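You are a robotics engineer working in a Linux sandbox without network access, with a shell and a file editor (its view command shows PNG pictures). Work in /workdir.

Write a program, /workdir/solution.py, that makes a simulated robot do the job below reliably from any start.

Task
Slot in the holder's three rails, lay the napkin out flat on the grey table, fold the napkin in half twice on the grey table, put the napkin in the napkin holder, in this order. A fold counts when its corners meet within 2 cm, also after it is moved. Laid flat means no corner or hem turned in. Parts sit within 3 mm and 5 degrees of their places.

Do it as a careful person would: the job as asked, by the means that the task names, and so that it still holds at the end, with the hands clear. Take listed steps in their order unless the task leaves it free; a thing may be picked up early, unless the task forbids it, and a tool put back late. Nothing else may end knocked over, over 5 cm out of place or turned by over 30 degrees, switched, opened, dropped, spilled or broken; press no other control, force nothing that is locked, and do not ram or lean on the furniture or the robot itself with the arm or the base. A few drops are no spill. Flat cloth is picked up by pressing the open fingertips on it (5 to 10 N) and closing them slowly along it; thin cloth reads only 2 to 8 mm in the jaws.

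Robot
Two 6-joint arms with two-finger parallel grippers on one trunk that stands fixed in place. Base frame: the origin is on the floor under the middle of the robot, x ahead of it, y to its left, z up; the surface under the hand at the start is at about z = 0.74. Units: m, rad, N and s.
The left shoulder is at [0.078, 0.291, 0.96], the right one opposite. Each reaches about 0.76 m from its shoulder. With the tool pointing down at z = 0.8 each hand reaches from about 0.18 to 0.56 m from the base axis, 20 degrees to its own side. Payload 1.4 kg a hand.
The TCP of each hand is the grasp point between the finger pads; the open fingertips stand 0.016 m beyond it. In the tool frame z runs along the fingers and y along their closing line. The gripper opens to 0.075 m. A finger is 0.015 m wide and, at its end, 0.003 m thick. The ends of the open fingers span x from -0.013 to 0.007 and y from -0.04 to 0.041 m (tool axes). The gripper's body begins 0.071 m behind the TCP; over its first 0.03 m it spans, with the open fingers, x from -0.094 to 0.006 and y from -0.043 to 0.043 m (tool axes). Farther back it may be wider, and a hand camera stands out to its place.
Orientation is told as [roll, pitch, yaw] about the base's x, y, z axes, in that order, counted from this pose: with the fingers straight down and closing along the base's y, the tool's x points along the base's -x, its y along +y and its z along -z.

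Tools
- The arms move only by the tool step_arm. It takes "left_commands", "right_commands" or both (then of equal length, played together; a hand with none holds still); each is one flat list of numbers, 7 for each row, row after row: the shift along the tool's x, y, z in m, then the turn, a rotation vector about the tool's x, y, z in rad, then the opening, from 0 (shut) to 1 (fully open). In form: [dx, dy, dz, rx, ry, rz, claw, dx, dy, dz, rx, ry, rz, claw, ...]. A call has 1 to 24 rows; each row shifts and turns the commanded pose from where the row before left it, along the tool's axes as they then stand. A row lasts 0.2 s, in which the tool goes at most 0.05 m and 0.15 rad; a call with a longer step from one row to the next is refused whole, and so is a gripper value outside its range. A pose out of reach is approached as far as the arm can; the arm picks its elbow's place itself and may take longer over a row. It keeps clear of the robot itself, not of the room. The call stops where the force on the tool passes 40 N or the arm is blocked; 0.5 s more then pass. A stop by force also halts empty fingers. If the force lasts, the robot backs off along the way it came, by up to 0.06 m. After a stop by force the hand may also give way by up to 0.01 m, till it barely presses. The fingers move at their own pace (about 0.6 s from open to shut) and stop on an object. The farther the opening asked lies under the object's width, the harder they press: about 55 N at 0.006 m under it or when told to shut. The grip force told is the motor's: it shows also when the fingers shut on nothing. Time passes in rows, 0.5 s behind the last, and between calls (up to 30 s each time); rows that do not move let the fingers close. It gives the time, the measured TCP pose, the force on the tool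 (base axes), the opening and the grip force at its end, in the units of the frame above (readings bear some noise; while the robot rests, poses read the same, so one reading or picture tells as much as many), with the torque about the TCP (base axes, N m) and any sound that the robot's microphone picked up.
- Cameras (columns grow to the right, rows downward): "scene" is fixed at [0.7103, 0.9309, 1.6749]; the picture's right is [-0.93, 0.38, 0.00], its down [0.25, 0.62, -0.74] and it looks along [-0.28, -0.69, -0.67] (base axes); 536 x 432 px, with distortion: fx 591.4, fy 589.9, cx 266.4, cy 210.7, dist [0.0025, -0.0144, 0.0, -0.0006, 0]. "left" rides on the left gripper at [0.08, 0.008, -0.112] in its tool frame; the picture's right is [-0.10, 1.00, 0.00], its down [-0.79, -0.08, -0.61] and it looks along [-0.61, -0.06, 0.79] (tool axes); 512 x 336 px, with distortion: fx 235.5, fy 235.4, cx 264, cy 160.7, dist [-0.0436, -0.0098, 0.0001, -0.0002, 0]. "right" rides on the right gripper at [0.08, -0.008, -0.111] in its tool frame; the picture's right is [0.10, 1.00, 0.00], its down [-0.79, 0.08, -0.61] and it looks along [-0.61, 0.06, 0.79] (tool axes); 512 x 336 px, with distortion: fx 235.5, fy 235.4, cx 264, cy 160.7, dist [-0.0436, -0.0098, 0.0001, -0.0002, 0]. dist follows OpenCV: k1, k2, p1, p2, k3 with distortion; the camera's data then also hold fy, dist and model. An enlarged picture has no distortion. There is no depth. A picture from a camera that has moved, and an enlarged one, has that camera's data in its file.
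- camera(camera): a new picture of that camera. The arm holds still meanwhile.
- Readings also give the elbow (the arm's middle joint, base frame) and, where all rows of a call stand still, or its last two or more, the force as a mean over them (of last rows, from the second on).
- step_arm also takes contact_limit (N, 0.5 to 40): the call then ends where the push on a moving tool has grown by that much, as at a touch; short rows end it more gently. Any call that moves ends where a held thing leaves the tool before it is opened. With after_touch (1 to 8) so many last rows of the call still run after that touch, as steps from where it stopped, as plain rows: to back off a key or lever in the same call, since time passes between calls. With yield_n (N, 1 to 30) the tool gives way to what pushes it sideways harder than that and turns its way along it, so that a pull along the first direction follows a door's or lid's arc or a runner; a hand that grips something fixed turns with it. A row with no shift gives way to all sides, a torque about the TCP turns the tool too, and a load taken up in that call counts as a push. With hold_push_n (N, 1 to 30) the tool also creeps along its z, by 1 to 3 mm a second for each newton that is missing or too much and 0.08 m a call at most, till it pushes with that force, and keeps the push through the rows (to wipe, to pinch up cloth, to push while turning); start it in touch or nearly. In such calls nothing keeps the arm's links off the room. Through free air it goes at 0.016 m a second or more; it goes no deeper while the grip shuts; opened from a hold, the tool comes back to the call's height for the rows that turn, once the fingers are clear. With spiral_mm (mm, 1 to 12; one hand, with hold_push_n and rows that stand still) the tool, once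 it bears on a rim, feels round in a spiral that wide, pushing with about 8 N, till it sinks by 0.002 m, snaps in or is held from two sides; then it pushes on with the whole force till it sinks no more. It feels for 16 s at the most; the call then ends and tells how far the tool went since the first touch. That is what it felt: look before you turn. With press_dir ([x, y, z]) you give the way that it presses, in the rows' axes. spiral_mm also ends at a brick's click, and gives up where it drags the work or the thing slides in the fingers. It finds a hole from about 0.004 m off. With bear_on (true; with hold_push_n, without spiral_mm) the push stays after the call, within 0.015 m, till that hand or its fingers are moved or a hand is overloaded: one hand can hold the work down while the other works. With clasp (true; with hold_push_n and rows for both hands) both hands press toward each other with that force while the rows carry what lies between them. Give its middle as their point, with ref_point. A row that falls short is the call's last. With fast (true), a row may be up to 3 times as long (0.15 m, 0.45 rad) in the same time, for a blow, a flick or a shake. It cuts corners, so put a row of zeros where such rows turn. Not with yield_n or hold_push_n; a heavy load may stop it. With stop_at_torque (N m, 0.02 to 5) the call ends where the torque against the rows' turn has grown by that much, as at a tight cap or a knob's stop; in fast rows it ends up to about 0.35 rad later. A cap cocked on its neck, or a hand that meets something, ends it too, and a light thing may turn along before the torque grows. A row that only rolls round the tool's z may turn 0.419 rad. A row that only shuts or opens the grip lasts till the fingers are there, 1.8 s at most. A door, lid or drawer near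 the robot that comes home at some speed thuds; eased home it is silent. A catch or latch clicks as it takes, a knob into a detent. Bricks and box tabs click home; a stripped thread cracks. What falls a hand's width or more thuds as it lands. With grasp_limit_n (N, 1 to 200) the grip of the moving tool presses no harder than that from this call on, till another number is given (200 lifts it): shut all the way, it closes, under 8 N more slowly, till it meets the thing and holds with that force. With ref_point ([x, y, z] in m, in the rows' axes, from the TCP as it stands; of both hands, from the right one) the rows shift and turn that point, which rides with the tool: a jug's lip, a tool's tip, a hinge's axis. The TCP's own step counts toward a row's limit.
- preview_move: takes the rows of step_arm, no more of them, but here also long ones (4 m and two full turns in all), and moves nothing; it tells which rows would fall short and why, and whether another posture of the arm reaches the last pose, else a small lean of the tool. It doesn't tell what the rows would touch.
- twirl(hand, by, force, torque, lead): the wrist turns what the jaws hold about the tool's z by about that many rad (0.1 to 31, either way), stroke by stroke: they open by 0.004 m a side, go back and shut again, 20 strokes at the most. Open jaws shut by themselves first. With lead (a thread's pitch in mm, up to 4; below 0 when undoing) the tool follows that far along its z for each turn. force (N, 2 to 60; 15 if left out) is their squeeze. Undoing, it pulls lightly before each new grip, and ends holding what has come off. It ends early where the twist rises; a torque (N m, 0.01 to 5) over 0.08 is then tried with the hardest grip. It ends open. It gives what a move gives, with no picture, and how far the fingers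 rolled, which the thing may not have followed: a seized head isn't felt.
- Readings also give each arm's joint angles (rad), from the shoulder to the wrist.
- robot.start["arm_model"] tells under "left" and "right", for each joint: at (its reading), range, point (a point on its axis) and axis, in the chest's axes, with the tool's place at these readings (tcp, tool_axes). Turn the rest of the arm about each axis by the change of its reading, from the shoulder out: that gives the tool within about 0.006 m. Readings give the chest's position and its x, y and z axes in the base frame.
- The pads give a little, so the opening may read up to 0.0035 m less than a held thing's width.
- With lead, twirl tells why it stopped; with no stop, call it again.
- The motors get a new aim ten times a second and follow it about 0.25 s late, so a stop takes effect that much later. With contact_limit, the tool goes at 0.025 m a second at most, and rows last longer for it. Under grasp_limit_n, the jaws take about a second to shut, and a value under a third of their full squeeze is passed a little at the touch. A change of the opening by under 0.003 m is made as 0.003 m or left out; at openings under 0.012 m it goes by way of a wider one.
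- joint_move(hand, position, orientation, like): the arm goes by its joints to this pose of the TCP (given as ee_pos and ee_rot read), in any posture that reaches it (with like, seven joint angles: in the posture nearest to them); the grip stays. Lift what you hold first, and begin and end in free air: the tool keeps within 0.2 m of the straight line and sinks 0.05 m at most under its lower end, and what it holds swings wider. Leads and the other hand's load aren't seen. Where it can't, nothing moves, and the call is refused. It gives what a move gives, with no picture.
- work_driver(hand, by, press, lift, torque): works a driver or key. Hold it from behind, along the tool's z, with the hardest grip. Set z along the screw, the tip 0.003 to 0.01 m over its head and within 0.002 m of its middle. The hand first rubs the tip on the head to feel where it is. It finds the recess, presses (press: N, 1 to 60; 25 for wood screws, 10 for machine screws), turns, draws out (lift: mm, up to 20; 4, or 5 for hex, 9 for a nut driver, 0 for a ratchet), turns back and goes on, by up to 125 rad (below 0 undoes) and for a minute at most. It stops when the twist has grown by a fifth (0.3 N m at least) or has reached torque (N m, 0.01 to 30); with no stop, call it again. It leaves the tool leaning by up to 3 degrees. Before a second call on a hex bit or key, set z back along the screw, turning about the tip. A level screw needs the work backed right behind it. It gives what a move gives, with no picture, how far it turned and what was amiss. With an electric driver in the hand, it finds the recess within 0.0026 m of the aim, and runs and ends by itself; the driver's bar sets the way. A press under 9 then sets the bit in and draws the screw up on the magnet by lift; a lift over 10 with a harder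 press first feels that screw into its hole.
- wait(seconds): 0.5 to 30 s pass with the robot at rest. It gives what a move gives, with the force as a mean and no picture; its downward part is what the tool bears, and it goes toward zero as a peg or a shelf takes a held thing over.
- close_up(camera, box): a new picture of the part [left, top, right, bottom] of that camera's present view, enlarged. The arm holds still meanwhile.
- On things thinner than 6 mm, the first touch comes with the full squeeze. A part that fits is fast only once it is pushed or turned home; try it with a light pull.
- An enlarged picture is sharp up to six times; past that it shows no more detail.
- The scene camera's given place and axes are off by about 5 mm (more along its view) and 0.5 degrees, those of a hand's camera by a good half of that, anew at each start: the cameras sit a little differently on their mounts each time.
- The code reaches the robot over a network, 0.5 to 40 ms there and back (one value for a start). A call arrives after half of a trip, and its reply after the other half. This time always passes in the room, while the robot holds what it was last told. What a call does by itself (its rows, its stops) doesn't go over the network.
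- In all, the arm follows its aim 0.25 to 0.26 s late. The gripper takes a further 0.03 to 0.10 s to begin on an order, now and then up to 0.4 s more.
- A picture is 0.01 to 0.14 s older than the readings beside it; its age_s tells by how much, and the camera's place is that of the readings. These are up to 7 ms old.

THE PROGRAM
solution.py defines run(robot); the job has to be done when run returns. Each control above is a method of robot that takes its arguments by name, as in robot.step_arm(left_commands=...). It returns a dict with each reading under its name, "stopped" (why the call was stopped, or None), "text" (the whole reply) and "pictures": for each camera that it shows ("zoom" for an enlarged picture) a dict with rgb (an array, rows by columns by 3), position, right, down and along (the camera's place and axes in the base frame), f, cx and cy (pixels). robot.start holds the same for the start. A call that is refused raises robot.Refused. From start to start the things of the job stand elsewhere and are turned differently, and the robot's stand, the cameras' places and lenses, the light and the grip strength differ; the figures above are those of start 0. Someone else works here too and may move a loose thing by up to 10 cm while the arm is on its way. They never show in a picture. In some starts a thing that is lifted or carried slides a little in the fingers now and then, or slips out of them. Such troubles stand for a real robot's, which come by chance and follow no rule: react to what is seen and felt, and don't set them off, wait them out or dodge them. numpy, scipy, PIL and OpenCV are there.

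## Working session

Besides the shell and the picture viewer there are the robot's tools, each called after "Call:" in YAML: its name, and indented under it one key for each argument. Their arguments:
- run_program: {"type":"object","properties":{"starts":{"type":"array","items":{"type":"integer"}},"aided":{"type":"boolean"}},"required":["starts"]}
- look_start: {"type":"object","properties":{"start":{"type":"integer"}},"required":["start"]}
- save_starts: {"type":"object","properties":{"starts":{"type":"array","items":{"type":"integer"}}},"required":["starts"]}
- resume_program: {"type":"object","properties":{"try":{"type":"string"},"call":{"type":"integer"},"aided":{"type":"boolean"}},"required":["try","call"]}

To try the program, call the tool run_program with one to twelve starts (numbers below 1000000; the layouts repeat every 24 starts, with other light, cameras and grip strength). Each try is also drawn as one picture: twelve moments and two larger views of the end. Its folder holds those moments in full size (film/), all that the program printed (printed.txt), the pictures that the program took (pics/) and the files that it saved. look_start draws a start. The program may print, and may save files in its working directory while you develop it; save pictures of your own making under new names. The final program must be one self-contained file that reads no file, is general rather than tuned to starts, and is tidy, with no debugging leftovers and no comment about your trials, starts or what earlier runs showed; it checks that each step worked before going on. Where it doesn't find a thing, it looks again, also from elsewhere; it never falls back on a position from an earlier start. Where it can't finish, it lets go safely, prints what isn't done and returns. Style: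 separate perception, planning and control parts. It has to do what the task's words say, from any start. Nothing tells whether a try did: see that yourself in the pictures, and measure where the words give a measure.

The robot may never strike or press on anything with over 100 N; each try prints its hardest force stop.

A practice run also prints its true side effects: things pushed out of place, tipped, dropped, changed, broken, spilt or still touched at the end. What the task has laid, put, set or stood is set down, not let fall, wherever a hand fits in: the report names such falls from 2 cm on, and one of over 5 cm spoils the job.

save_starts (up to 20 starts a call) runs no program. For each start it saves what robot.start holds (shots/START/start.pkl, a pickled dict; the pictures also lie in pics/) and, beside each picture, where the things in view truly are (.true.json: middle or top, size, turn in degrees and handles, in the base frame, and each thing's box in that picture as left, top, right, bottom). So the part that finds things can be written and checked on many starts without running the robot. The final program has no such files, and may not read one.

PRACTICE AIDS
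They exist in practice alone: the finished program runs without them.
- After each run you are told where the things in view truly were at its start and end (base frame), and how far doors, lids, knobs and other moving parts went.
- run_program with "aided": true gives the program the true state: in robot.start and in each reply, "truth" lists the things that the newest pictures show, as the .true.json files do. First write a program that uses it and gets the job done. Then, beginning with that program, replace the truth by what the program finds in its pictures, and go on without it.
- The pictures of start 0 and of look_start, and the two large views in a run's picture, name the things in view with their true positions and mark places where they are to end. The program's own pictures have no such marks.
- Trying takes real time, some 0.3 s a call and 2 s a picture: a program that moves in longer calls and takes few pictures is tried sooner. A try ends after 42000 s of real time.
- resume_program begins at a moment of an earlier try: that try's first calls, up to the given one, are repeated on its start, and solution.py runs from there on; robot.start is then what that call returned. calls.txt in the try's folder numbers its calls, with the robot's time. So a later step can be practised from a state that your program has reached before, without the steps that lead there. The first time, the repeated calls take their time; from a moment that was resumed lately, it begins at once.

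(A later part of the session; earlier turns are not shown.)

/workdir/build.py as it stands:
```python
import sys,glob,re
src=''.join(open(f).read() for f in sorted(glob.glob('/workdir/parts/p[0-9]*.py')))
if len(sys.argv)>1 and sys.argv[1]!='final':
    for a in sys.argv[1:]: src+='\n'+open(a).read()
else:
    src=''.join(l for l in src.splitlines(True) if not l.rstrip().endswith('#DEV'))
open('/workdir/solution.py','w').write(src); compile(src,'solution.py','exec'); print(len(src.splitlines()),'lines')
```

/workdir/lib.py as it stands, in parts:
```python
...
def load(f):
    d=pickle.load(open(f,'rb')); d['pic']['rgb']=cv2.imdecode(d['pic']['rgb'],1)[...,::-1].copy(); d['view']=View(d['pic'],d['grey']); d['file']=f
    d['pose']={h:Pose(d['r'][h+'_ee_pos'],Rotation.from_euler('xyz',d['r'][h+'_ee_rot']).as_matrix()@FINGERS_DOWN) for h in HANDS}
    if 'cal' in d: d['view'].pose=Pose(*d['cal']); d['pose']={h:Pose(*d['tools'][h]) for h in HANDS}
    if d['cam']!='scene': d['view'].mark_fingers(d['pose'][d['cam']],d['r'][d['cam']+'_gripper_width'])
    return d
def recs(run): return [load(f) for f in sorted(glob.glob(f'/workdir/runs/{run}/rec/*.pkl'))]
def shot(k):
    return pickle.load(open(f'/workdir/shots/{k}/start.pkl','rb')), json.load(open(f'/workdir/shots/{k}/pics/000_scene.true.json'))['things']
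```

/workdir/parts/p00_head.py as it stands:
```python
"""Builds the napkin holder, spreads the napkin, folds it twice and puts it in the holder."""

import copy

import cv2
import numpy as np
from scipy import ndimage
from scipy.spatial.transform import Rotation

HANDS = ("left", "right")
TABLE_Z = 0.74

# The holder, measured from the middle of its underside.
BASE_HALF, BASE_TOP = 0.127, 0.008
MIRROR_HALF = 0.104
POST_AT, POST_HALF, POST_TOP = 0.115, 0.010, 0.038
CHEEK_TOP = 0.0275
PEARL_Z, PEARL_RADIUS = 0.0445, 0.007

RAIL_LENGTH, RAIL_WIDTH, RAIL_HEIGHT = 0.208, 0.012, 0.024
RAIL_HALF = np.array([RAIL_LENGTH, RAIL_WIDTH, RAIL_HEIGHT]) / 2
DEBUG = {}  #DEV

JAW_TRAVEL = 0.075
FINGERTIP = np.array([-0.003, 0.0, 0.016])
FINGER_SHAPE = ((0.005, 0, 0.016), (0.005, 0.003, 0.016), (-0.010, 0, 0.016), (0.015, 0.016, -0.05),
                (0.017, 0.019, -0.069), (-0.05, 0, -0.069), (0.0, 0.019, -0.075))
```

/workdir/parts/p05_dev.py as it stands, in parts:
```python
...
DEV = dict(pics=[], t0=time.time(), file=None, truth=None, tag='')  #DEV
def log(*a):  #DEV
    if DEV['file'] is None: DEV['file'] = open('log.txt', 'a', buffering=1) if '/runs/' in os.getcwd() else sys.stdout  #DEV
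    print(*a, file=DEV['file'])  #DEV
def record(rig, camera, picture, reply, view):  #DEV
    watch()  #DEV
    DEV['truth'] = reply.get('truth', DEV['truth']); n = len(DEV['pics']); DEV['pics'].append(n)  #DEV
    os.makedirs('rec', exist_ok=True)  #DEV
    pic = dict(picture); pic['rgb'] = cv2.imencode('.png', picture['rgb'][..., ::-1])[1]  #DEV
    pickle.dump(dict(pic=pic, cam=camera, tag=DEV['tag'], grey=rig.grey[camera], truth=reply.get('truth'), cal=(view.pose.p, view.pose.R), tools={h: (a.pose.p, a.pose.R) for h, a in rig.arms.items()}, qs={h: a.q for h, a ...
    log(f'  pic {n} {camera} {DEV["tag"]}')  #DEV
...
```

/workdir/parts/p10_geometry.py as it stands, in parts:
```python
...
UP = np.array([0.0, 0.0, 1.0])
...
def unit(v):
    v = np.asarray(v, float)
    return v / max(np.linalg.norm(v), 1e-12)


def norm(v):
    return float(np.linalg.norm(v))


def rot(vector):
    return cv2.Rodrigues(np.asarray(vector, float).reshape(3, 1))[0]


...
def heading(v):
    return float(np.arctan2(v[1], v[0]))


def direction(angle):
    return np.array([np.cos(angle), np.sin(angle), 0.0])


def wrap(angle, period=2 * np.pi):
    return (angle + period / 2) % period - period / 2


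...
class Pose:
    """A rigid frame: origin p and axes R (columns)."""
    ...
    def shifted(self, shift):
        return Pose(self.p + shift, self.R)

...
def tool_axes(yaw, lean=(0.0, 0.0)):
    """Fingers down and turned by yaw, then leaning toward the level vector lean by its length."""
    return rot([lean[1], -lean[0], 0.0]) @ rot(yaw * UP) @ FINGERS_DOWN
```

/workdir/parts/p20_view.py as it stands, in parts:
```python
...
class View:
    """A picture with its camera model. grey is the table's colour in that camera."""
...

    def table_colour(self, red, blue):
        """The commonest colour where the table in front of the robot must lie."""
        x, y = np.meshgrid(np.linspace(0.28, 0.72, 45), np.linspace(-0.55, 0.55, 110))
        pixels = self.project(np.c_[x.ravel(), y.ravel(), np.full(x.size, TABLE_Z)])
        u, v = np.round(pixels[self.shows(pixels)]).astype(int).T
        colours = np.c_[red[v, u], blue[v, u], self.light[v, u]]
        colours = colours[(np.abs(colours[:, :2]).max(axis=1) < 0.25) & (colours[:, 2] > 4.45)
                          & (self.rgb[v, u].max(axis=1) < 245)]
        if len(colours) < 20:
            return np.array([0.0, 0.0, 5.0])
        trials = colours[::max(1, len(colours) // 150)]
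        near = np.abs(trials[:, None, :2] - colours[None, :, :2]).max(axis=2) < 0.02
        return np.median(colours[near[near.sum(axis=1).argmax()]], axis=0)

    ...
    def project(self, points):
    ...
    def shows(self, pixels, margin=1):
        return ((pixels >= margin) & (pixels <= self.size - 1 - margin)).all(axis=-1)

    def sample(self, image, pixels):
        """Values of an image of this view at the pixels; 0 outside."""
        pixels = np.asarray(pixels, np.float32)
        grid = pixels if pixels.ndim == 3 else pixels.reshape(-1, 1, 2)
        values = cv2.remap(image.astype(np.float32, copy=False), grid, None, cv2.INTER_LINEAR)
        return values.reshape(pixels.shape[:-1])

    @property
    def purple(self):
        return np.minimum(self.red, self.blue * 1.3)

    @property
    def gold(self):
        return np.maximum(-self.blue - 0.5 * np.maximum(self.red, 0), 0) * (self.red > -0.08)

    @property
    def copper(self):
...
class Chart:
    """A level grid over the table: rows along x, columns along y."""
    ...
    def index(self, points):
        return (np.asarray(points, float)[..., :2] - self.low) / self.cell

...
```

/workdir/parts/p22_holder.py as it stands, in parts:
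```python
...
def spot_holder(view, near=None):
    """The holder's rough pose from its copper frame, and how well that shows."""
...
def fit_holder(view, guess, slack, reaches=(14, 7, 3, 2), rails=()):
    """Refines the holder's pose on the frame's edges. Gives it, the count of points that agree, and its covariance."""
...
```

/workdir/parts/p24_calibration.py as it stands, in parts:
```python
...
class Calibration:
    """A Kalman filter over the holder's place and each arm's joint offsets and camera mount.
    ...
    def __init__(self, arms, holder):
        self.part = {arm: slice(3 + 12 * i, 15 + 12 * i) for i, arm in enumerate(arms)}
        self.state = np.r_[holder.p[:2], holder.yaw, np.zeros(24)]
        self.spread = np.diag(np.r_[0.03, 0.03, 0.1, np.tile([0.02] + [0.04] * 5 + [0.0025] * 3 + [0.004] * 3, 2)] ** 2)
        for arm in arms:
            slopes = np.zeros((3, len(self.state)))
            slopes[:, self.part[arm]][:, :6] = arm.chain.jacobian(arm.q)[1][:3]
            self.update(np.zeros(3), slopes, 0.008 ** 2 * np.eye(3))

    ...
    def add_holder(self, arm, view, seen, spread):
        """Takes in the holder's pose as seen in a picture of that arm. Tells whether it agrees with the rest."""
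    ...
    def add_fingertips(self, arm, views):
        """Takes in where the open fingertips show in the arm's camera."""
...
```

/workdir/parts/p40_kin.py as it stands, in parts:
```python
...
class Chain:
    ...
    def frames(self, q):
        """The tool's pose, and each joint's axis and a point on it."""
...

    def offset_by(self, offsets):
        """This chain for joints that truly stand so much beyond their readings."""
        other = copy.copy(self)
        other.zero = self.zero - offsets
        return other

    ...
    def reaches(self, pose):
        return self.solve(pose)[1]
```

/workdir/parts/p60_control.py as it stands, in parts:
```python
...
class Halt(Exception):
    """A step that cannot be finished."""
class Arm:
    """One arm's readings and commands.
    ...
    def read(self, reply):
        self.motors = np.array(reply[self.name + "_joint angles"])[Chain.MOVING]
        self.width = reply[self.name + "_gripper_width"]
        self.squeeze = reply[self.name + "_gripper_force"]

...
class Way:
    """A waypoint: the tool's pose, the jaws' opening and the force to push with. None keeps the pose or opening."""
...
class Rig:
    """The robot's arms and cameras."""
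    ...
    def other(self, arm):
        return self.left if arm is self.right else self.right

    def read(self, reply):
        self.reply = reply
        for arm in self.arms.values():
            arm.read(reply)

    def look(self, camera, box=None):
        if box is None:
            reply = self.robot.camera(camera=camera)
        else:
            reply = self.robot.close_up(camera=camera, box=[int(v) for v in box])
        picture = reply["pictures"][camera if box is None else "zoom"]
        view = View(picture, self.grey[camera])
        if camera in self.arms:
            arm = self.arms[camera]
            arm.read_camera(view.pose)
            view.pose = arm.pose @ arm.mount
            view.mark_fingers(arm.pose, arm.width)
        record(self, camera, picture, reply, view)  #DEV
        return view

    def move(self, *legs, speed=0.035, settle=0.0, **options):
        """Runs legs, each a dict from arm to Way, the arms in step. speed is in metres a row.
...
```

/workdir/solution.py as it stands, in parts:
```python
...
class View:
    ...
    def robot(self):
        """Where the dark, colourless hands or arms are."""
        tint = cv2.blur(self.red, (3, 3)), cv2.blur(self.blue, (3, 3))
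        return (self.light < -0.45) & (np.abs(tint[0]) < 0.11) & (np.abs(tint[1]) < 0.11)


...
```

```bash
cd /workdir
sed -i 's/np.tile(\[0.02\] + \[0.04\] \* 5/np.tile([0.012] + [0.035] * 5/' parts/p24_calibration.py
cat >> parts/p00_head.py <<'E'

NAPKIN_SIDE = 0.33
E
cat > parts/p30_napkin.py <<'E'


# =============================================================================
# Perception: the napkin
# =============================================================================

TABLE_CHART = Chart((0.1, -0.75), (0.9, 0.5), 0.002)


class Corner:
    """A tip of the napkin's outline. flaw is small where it looks like one of its own corners, lying flat."""

    def __init__(self, point, inward, angle, flaw):
        self.point, self.inward, self.angle, self.flaw = point, inward, angle, flaw


class Sight:
    """What one picture shows of purple cloth, drawn on the table's plan."""

    def __init__(self, view, z=TABLE_Z + 0.001):
        self.view, self.z = view, z
        points = TABLE_CHART.points(z)
        pixels = view.project(points)
        ahead = (points - view.pose.p) @ view.pose.R[:, 2] > 0.6 * np.linalg.norm(points - view.pose.p, axis=-1)
        self.known = ahead & view.shows(pixels, 2) & (view.sample(view.fingers, pixels) == 0)
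        self.distance = np.where(self.known, np.linalg.norm(points - view.pose.p, axis=-1), np.inf)
        self.purple = view.sample(view.purple, pixels) * self.known
        self.light = view.sample(view.light, pixels)
        strong = self.purple[self.purple > 0.18]
        self.level = 0.5 * np.median(strong) if strong.size else 0.18
        cloth = cv2.morphologyEx((self.purple > self.level).astype(np.uint8), cv2.MORPH_OPEN, np.ones((2, 2), np.uint8))
        self.cloth = ndimage.binary_fill_holes(cloth)

    def outline(self, region):
        """Points 1.5 mm apart round the cloth that lies in the region, and which of them are truly seen."""
        labels = ndimage.label(self.cloth)[0]
        counts = np.bincount(labels[region & self.cloth], minlength=1)
        if counts.max() < 100:
            return np.zeros((0, 3)), np.zeros(0, bool)
        piece = labels == counts.argmax()
        near = ndimage.binary_dilation(piece, iterations=2)
        shade = np.where(ndimage.binary_erosion(piece), 2 * self.level, self.purple * near).astype(np.float32)
        fine = cv2.resize(shade, None, fx=3, fy=3, interpolation=cv2.INTER_LINEAR) > self.level
        ring = max(cv2.findContours(fine.astype(np.uint8), cv2.RETR_EXTERNAL, cv2.CHAIN_APPROX_NONE)[0], key=len)
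        ring = ndimage.gaussian_filter1d((ring[:, 0, ::-1] - 1) / 3, 2, axis=0, mode="wrap")
        if cv2.contourArea(ring.astype(np.float32), True) < 0:
            ring = ring[::-1]
        run = np.r_[0, np.cumsum(np.linalg.norm(np.diff(ring, axis=0), axis=1))] * TABLE_CHART.cell
        ring = np.stack([np.interp(np.arange(0, run[-1], 0.0015), run, ring[:, i]) for i in (0, 1)], axis=1)
        seen = ndimage.binary_erosion(self.known, iterations=2)[tuple(np.round(ring).astype(int).T)]
        return TABLE_CHART.point(ring, self.z), seen

    def corners(self, region):
        points, seen = self.outline(region)
        if len(points) < 60:
            return []
        back, on = np.roll(points, 13, axis=0) - points, np.roll(points, -13, axis=0) - points
        angles = np.arctan2(np.cross(on, back)[:, 2], (on * back).sum(axis=1)) % (2 * np.pi)
        tips = (angles == ndimage.minimum_filter1d(angles, 17, mode="wrap")) & (angles < np.radians(152))
        return [self.corner_at(points, i) for i in np.flatnonzero(tips)
                if seen.take(np.arange(i - 12, i + 13), mode="wrap").all()]

    def corner_at(self, points, index):
        """Fits the two hems that meet at this point of the outline."""
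        hems, wobble = [], 0.0
        for sign in (1, -1):
            hem = points.take(index + sign * np.arange(3, 19), axis=0, mode="wrap")
            _, spread, axes = np.linalg.svd(hem - hem.mean(axis=0))
            hems.append((hem.mean(axis=0), axes[0] * np.sign(axes[0] @ (hem[-1] - hem[0]))))
            wobble += spread[1] / 4
        (first, one), (second, two) = hems
        angle, inward = np.arccos(np.clip(one @ two, -1, 1)), unit(one + two)
        meet = first + one * np.linalg.lstsq(np.c_[one, -two], second - first, rcond=None)[0][0]
        blunt = norm(meet - points[index])
        point = meet if blunt < 0.005 else points[index]
        wedge = np.array([point + a * one + b * two for a in np.linspace(0.005, 0.03, 7) for b in np.linspace(0.005, 0.03, 7)])
        shading = ndimage.map_coordinates(self.light, TABLE_CHART.index(wedge).T, order=1).std()
        flaws = np.array([(angle - np.pi / 2) / 0.2, wobble / 0.001, blunt / 0.003, shading / 0.06])
        corner = Corner(point, inward, angle, norm(flaws))
        corner.flaws = flaws  #DEV
        return corner


class Napkin:
    """The napkin as several pictures show it together. found is False if none does."""

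    def __init__(self, sights, keep_out=None):
        self.sights = sights
        nearest = np.argmin([sight.distance for sight in sights], axis=0)
        known = np.any([sight.known for sight in sights], axis=0)
        cloth = np.take_along_axis(np.array([sight.cloth for sight in sights]), nearest[None], axis=0)[0]
        labels = ndimage.label(cloth if keep_out is None else cloth & ~keep_out)[0]
        counts = np.bincount(labels[labels > 0], minlength=1)
        self.found = counts.max() * TABLE_CHART.cell ** 2 > 0.004
        if not self.found:
            return
        self.mask = ndimage.binary_fill_holes(labels == counts.argmax())
        self.points = TABLE_CHART.point(np.argwhere(self.mask), TABLE_Z)
        self.centre, self.area = self.points.mean(axis=0), len(self.points) * TABLE_CHART.cell ** 2
        self.unseen = TABLE_CHART.point(np.argwhere(ndimage.binary_dilation(self.mask, iterations=6) & ~known & ~self.mask),
                                        TABLE_Z)
        self.corners = []
        for corner in sorted((c for sight in sights for c in sight.corners(self.mask)), key=lambda c: c.flaw):
            if all(norm(corner.point - other.point) > 0.025 for other in self.corners):
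                self.corners.append(corner)
E
cat > parts/p42_poses.py <<'E'


def tip_pose(tip, axes):
    """The tool's pose that has its fingertips at this point."""
    return Pose(np.asarray(tip, float) - axes @ FINGERTIP, axes)


def outward(arm, point):
    return direction(heading(np.asarray(point) - arm.chain.base))


def carry_pose(arm, tip, yaw, least=0.0):
    """Fingertips at this point, leaning away from the shoulder no more than it takes to get there."""
    out = outward(arm, tip)
    for lean in np.arange(least, 1.3, 0.07):
        pose = tip_pose(tip, tool_axes(yaw, lean * out))
        if arm.chain.reaches(pose.shifted(0.008 * UP + 0.005 * out)):
            break
    return pose


def pinch_poses(arm, point, yaw, swerve):
    """Reachable poses with both fingertips level at this point, turned from yaw by swerve at most.

    Yields each with its cost, the best first."""
    turns, leans = np.arange(-int(swerve / 0.13), int(swerve / 0.13) + 1) * 0.13, np.arange(-5, 6) * 0.11
    out = outward(arm, point)
    for cost, turn, lean in sorted((abs(turn) + 1.5 * abs(lean), turn, lean) for turn in turns for lean in leans):
        slant = lean * direction(yaw + turn)
        pose = tip_pose(point, tool_axes(yaw + turn, slant))
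        wrist = pose @ [-0.044, 0.0, -0.185] - arm.chain.base
        if (slant @ out >= 0 and norm(wrist[:2]) < 0.57 and abs(wrap(yaw + turn - heading(wrist))) < 2.0
                and arm.chain.reaches(pose.shifted(0.006 * out)) and arm.chain.reaches(pose.shifted(0.09 * UP))):
            yield pose, cost


def view_pose(arm, target, yaw, height):
    """A reachable pose from which the arm's camera, about so high, sees the target clear of the fingers."""
    sight = unit([-0.3, 0.0, 0.95])
    for back in np.arange(0.0, 0.4, 0.03):
        for lift in (height, height - 0.03, height - 0.06):
            eye = target + lift * (UP - 0.31 * direction(yaw)) - back * outward(arm, target)
            eye[0] = max(eye[0], NEAREST_X)
            axes = tool_axes(yaw)
            turn = np.cross(axes @ sight, unit(target - eye))
            axes = rot(unit(turn) * np.arcsin(norm(turn))) @ axes
            pose = Pose(eye - axes @ arm.mount.p, axes)
            if pose.p[0] > NEAREST_X and pose.p[2] > TABLE_Z + 0.1 and arm.chain.reaches(pose.shifted(0.01 * UP)):
                return pose
    return None


def rest_pose(arm):
    return carry_pose(arm, [0.29, 0.42 * arm.side, 0.94], 0.0)


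def tool_yaw(pose):
    """The yaw that tool_axes takes for this pose, lean aside."""
    lean = np.cross(-UP, pose.R[:, 2])
    upright = rot(-unit(lean) * np.arccos(np.clip(-pose.R[2, 2], -1, 1))) @ pose.R
    return heading(-upright[:, 0])
E
python3 - <<'E'
def sub(p,a,b):
    s=open(p).read(); assert a in s,(p,a); open(p,'w').write(s.replace(a,b))
sub('/workdir/parts/p00_head.py','TABLE_Z = 0.74\n','TABLE_Z = 0.74\nNEAREST_X = 0.21\n')
sub('/workdir/parts/p20_view.py','''    def table_colour(''','''    def mark_balls(self, centres, radius):
        """Marks what balls of this radius hide."""
        mask = self.fingers.astype(np.uint8)
        for centre in centres:
            depth = (centre - self.pose.p) @ self.pose.R[:, 2]
            if depth > 0.5 * norm(centre - self.pose.p):
                cv2.circle(mask, tuple(int(v) for v in self.project(centre)), int(self.focal[0] * radius / depth), 1, -1)
        self.fingers = mask > 0

    def table_colour(''')
sub('/workdir/parts/p60_control.py','''        record(self, camera''','''        for arm in self.arms.values():
            if arm.name != camera:
                view.mark_balls(arm.body(), 0.055)
        record(self, camera''')
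sub('/workdir/parts/p60_control.py','''    @property
    def tip(self):''','''    def body(self):
        """Points along the arm, from the shoulder to the fingers and the camera."""
        tool, _, joints = self.chain.frames(self.q)
        hand = tool @ np.array([[-0.044, 0.0, -0.11], [-0.01, 0.0, -0.025], [0.05, 0.0, -0.12]])
        line = np.vstack([joints[1:], hand])
        return np.vstack([np.linspace(a, b, 2 + int(norm(b - a) / 0.04)) for a, b in zip(line, line[1:])])

    @property
    def tip(self):''')
sub('/workdir/parts/p05_dev.py','cal=(view','fingers=np.packbits(view.fingers), cal=(view')
sub('/workdir/lib.py',"    return d\n","    if 'fingers' in d: d['view'].fingers=np.unpackbits(d['fingers']).reshape(d['view'].light.shape)>0\n    return d\n")
E
cat > parts/p70_job.py <<'E'


# =============================================================================
# The job: looking round
# =============================================================================

class Bench:
    """The robot at the table: gets about, looks, and keeps track of the holder."""

    TRAVEL_Z = TABLE_Z + 0.11

    def __init__(self, robot):
        self.rig = Rig(robot)
        self.arms = list(self.rig.arms.values())
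        self.calibration = None
        self.slotted = []

    @property
    def holder(self):
        return self.calibration.holder

    def travel(self, goals, opening=None, settle=0.0):
        """Takes the arms to these poses, rising clear of the table first."""
        rise = {arm: Way(arm.goal.shifted((self.TRAVEL_Z - arm.tip[2]) * UP)) for arm in goals
                if arm.tip[2] < self.TRAVEL_Z - 0.015}
        swing = {arm: Way(pose, opening, swing=True) for arm, pose in goals.items()}
        return self.rig.move(*([rise] if rise else []), swing, speed=0.04, settle=settle)

    def rest(self, arms):
        away = {arm: rest_pose(arm) for arm in arms if norm(rest_pose(arm).p - arm.pose.p) > 0.03}
        if away:
            self.travel(away)

    def sight_holder(self, arm, view):
        """Measures the holder in a hand's picture. Gives its pose in that picture, or None."""
        slack = np.r_[[0.02] * 3, [0.08] * 3]
        rails = [self.holder @ place for place in self.slotted]
        guess, score = spot_holder(view, self.holder)
        if score < 0.12:
            return None
        seen, agree, spread = fit_holder(view, guess, slack, rails=rails)
        log(f'  holder {arm.name} score {score:.2f} agree {agree}')  #DEV
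        if agree < 90:
            return None
        self.calibration.add_holder(arm, view, seen, spread)
        return seen

    def find_holder(self):
        """Finds the holder, and learns from pictures of it where the hands truly are."""
        DEV['tag'] = 'cal'  #DEV
        self.rest(self.arms)
        holder, score = max((spot_holder(self.rig.look(camera)) for camera in ("scene",) + HANDS), key=lambda s: s[1])
        if score < 0.15:
            raise Halt("the holder was not found")
        self.calibration = Calibration(self.arms, holder)
        for arm in (self.rig.right, self.rig.left):
            views = []
            for turn, height in ((0.0, 0.36), (1.3, 0.34), (0.7, 0.25), (-0.7, 0.25), (-1.4, 0.34)):
                pose = view_pose(arm, self.holder.p, heading(outward(arm, self.holder.p)) + turn * arm.side, height)
                if pose is not None:
                    self.travel({arm: pose})
                    views.append(self.rig.look(arm.name))
                    self.sight_holder(arm, views[-1])
            self.calibration.add_fingertips(arm, views)
            if arm is self.rig.right:
                self.rest([arm])
        log('CAL', (self.calibration.state * 1000).round(0))  #DEV

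    def survey(self, near):
        """Looks at the napkin from both sides, and again where part of it was not seen."""
        rig, sights, napkin = self.rig, [], None
        goals = {arm: view_pose(arm, near + [0.0, 0.085 * arm.side, 0.0], -arm.side * np.pi / 2, 0.35) for arm in self.arms}
        for _ in range(5):
            goals = {arm: pose for arm, pose in goals.items() if pose is not None}
            if not goals:
                break
            self.travel(goals, JAW_TRAVEL)
            sights += [Sight(rig.look(arm.name)) for arm in goals]
            napkin = Napkin(sights)
            if not napkin.found or len(napkin.unseen) < 40:
                break
            gap = napkin.unseen[np.linalg.norm(napkin.unseen - napkin.unseen.mean(axis=0), axis=1).argmin()]
            arm = rig.left if gap[1] > 0.05 else rig.right
            self.rest([rig.other(arm)])
            goals = {arm: view_pose(arm, gap, heading(outward(arm, gap)), 0.35)}
        return napkin
E
cat > exp.py <<'E'
def run(robot):
    DEV['limit']=400; DEV['truth']=robot.start['truth']; pickle.dump(robot.start,open('start.pkl','wb'))
    b=Bench(robot); rig=b.rig; b.find_holder()
    log('true holder',[t['top'] for t in robot.start['truth'] if t['name']=='napkin holder' and 'top' in t])
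    DEV['tag']='survey'; n=Napkin([Sight(rig.look('scene'))]); n=b.survey(n.centre)
    for c in n.corners: log(c.point,np.degrees(c.angle),c.flaws)
    DEV['tag']='rails'; b.rest([rig.right])
    for yaw in (-1.57,0):
        b.travel({rig.left:view_pose(rig.left,b.holder@[-.23,0,0],yaw,.33)}); rig.look('left')
E
python3 build.py exp.py; cat > t1.py <<'E'
from lib import *
for k in (3,6,7,0):
    st,T=shot(k); H=np.array([x for x in T if x['name']=='napkin holder' and 'top' in x][0]['top']); H[2]=.74
    t=time.time(); n=Napkin([Sight(View(st['pictures']['scene']))]); print(time.time()-t,n.found and (n.centre,n.area,[(c.point[:2],c.flaws.round(1)) for c in n.corners[:3]]))
    for h in HANDS:
        a=Arm(h,st)
        for turn, height in ((0.0, 0.36), (1.3, 0.34), (0.7, 0.25), (-0.7, 0.25), (-1.4, 0.34)):
            P=view_pose(a,H,heading(outward(a,H))+turn*a.side,height); print(h,P and (P.p,P.R[:,2]))
        P=view_pose(a,n.centre+[0,.085*a.side,0],-a.side*np.pi/2,.35); print('  survey',P and (P.p,P.R[:,2]), time.time()-t)
E
timeout 100 python3 t1.py
```

```text
1015 lines
0.13956713676452637 (array([ 0.4114, -0.0529,  0.74  ]), 0.040816, [(array([ 0.4537, -0.1838]), array([-0.5,  0.4,  0.6,  0.5])), (array([0.3175, 0.037 ]), array([0.2, 0.5, 1. , 0.7])), (array([ 0.5196, -0.0849]), array([1.7, 1.4, 0.1, 1. ]))])
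left (array([0.447 , 0.2967, 0.9644]), array([ 0.0753,  0.0009, -0.9972]))
left (array([0.4936, 0.2878, 0.9375]), array([-0.0014, -0.0051, -1.    ]))
left (array([0.4973, 0.301 , 0.8775]), array([-0.004 , -0.0034, -1.    ]))
left (array([0.4873, 0.2971, 0.8775]), array([-0.0041,  0.0034, -1.    ]))
left (array([0.4794, 0.319 , 0.9375]), array([-0.001 ,  0.0052, -1.    ]))
  survey (array([0.4035, 0.0416, 0.9175]), array([-0.    ,  0.0053, -1.    ])) 0.189697265625
right (array([0.3644, 0.1385, 0.9837]), array([ 0.2937,  0.4132, -0.862 ]))
right (array([0.367 , 0.1834, 0.9747]), array([ 0.272 ,  0.4755, -0.8366]))
right (array([0.4005, 0.1964, 0.9077]), array([ 0.302 ,  0.4939, -0.8154]))
right (array([0.4037, 0.175 , 0.9279]), array([ 0.3393,  0.4177, -0.8428]))
right (array([0.4187, 0.1781, 0.9341]), array([ 0.3579,  0.4099, -0.839 ]))
  survey (array([ 0.4054, -0.1682,  0.978 ]), array([-0.    , -0.0053, -1.    ])) 0.7800278663635254
0.09319519996643066 (array([ 0.4189, -0.2401,  0.74  ]), 0.035699999999999996, [(array([ 0.4446, -0.3634]), array([-0.6,  0.3,  0.5,  0.3])), (array([ 0.2951, -0.2803]), array([1.1, 0.3, 0.8, 1.2])), (array([ 0.3449, -0.1497]), array([-1.9,  0.9,  1.9,  1.4]))])
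left (array([0.4573, 0.1113, 0.9355]), array([ 0.0757, -0.0343, -0.9965]))
left (array([0.4692, 0.0952, 0.941 ]), array([ 0.0755, -0.041 , -0.9963]))
left (array([0.4789, 0.1043, 0.8857]), array([ 0.091 , -0.0461, -0.9948]))
left (array([0.4694, 0.1068, 0.8846]), array([ 0.0947, -0.0381, -0.9948]))
left (array([0.4839, 0.1125, 0.9079]), array([ 0.0013,  0.0051, -1.    ]))
  survey (array([ 0.3598, -0.0559,  0.9992]), array([ 0.1782, -0.209 , -0.9615])) 0.23921751976013184
right (array([0.4104, 0.0386, 0.9578]), array([ 0.2232,  0.2101, -0.9519]))
right (array([0.4081, 0.0717, 0.982 ]), array([ 0.2029,  0.2164, -0.955 ]))
right (array([0.4681, 0.0824, 0.8494]), array([ 0.2506,  0.2588, -0.9328]))
right (array([0.4496, 0.0758, 0.8725]), array([ 0.2421,  0.209 , -0.9475]))
right (array([0.4551, 0.0471, 0.944 ]), array([ 0.1926,  0.1609, -0.968 ]))
  survey (array([ 0.4127, -0.3552,  0.9778]), array([-0.    , -0.0053, -1.    ])) 0.5189361572265625
0.08124685287475586 (array([ 0.4302, -0.1323,  0.74  ]), 0.004964, [(array([ 0.4207, -0.0893]), array([-0.7,  0.5,  1. ,  1.4])), (array([ 0.371, -0.13 ]), array([0.6, 0.8, 1.3, 2.1])), (array([ 0.4779, -0.1083]), array([3.2, 0.4, 0.7, 2.2]))])
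left (array([0.4175, 0.2026, 0.9577]), array([-0.0051,  0.0013, -1.    ]))
left (array([0.4348, 0.18  , 0.9677]), array([-0.0026, -0.0046, -1.    ]))
left (array([0.4466, 0.1996, 0.8777]), array([-0.0047, -0.0023, -1.    ]))
left (array([0.4358, 0.1975, 0.8777]), array([-0.0031,  0.0043, -1.    ]))
left (array([0.4341, 0.2298, 0.9677]), array([ 0.0004,  0.0053, -1.    ]))
  survey (array([ 0.3948, -0.0002,  0.9575]), array([ 0.1205, -0.1039, -0.9873])) 0.14296388626098633
right (array([0.3579, 0.106 , 0.9648]), array([ 0.2202,  0.2926, -0.9305]))
right (array([0.3505, 0.1412, 0.9865]), array([ 0.1957,  0.3016, -0.9331]))
right (array([0.4075, 0.1625, 0.8595]), array([ 0.249 ,  0.3712, -0.8946]))
right (array([0.3936, 0.151 , 0.8811]), array([ 0.2573,  0.3085, -0.9158]))
right (array([0.4008, 0.1351, 0.9193]), array([ 0.2328,  0.2678, -0.9349]))
  survey (array([ 0.4242, -0.2474,  0.9777]), array([-0.    , -0.0053, -1.    ])) 0.5087988376617432
0.08769917488098145 (array([ 0.4465, -0.1518,  0.74  ]), 0.038231999999999995, [(array([ 0.5328, -0.1507]), array([0.2, 1.7, 0.8, 1.6])), (array([ 0.4226, -0.2497]), array([-1.8,  0.9,  1.9,  1.8])), (array([ 0.545 , -0.0742]), array([-1.2,  2.1,  1.6,  1.9]))])
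left (array([0.4748, 0.2533, 0.9719]), array([ 0.15  , -0.0141, -0.9886]))
left (array([0.5235, 0.239 , 0.941 ]), array([ 0.0847, -0.0142, -0.9963]))
left (array([0.5297, 0.2507, 0.8857]), array([ 0.1011, -0.0139, -0.9948]))
left (array([0.5199, 0.25  , 0.8847]), array([ 0.1019, -0.0052, -0.9948]))
left (array([0.5132, 0.2714, 0.939 ]), array([ 0.0866, -0.0018, -0.9962]))
  survey (array([ 0.4127, -0.0298,  0.9289]), array([ 0.1316, -0.115 , -0.9846])) 0.22503924369812012
right (array([0.392 , 0.0929, 1.0098]), array([ 0.3124,  0.3611, -0.8786]))
right (array([0.4338, 0.1629, 0.9435]), array([ 0.3104,  0.4377, -0.8438]))
right (array([0.4305, 0.1508, 0.932 ]), array([ 0.3252,  0.4288, -0.8428]))
right (array([0.4417, 0.134 , 0.9282]), array([ 0.3775,  0.3836, -0.8428]))
right (array([0.4588, 0.1257, 0.9609]), array([ 0.3665,  0.3512, -0.8616]))
  survey (array([ 0.4407, -0.2667,  0.9781]), array([-0.    , -0.0053, -1.    ])) 0.815300703048706
```

```bash
cd /workdir && cat > ed.py <<'E'
import glob
def sub(p,a,b,n=1):
    p=glob.glob(f'/workdir/parts/{p}*.py')[0] if not p.endswith('.py') else p
    s=open(p).read(); assert s.count(a)>=1,(p,a); assert n==0 or s.count(a)==n,(p,a,s.count(a)); open(p,'w').write(s.replace(a,b))
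def cut(p,a,b,new=''):
    """replace from marker a up to (not including) marker b (None = end of file)"""
    p=glob.glob(f'/workdir/parts/{p}*.py')[0] if not p.endswith('.py') else p
    s=open(p).read(); i=s.index(a); j=len(s) if b is None else s.index(b,i+1); open(p,'w').write(s[:i]+new+s[j:])
E
python3 - <<'E'
from ed import *
sub('p42','def view_pose(arm, target, yaw, height):','def view_pose(arm, target, yaw, height, slant=0.31):')
sub('p42','UP - 0.31 * direction','UP - slant * direction')
sub('p70','''goals = {arm: view_pose(arm, near + [0.0, 0.085 * arm.side, 0.0], -arm.side * np.pi / 2, 0.35) for arm in self.arms}''','''goals = {arm: view_pose(arm, near + [0.0, 0.1 * arm.side, 0.0], -arm.side * np.pi / 2, 0.36, 0.5)
                 for arm in self.arms}''')
cut('p60','    def body(self):','    @property\n    def tip')
sub('p60','view.mark_balls(arm.body(), 0.055)','view.mark_balls(arm.chain.body(arm.q), 0.055)')
sub('p40','''    def offset_by(''','''    def body(self, q):
        """Points along the arm, from the shoulder to the fingers and the camera."""
        tool, _, joints = self.frames(q)
        line = np.vstack([joints[1:], tool @ [[-0.044, 0.0, -0.11], [-0.01, 0.0, -0.025], [0.05, 0.0, -0.12]]])
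        return np.vstack([np.linspace(a, b, 2 + int(norm(b - a) / 0.04)) for a, b in zip(line, line[1:])])

    def offset_by(''')
E
python3 build.py exp.py
```

```text
1015 lines
```

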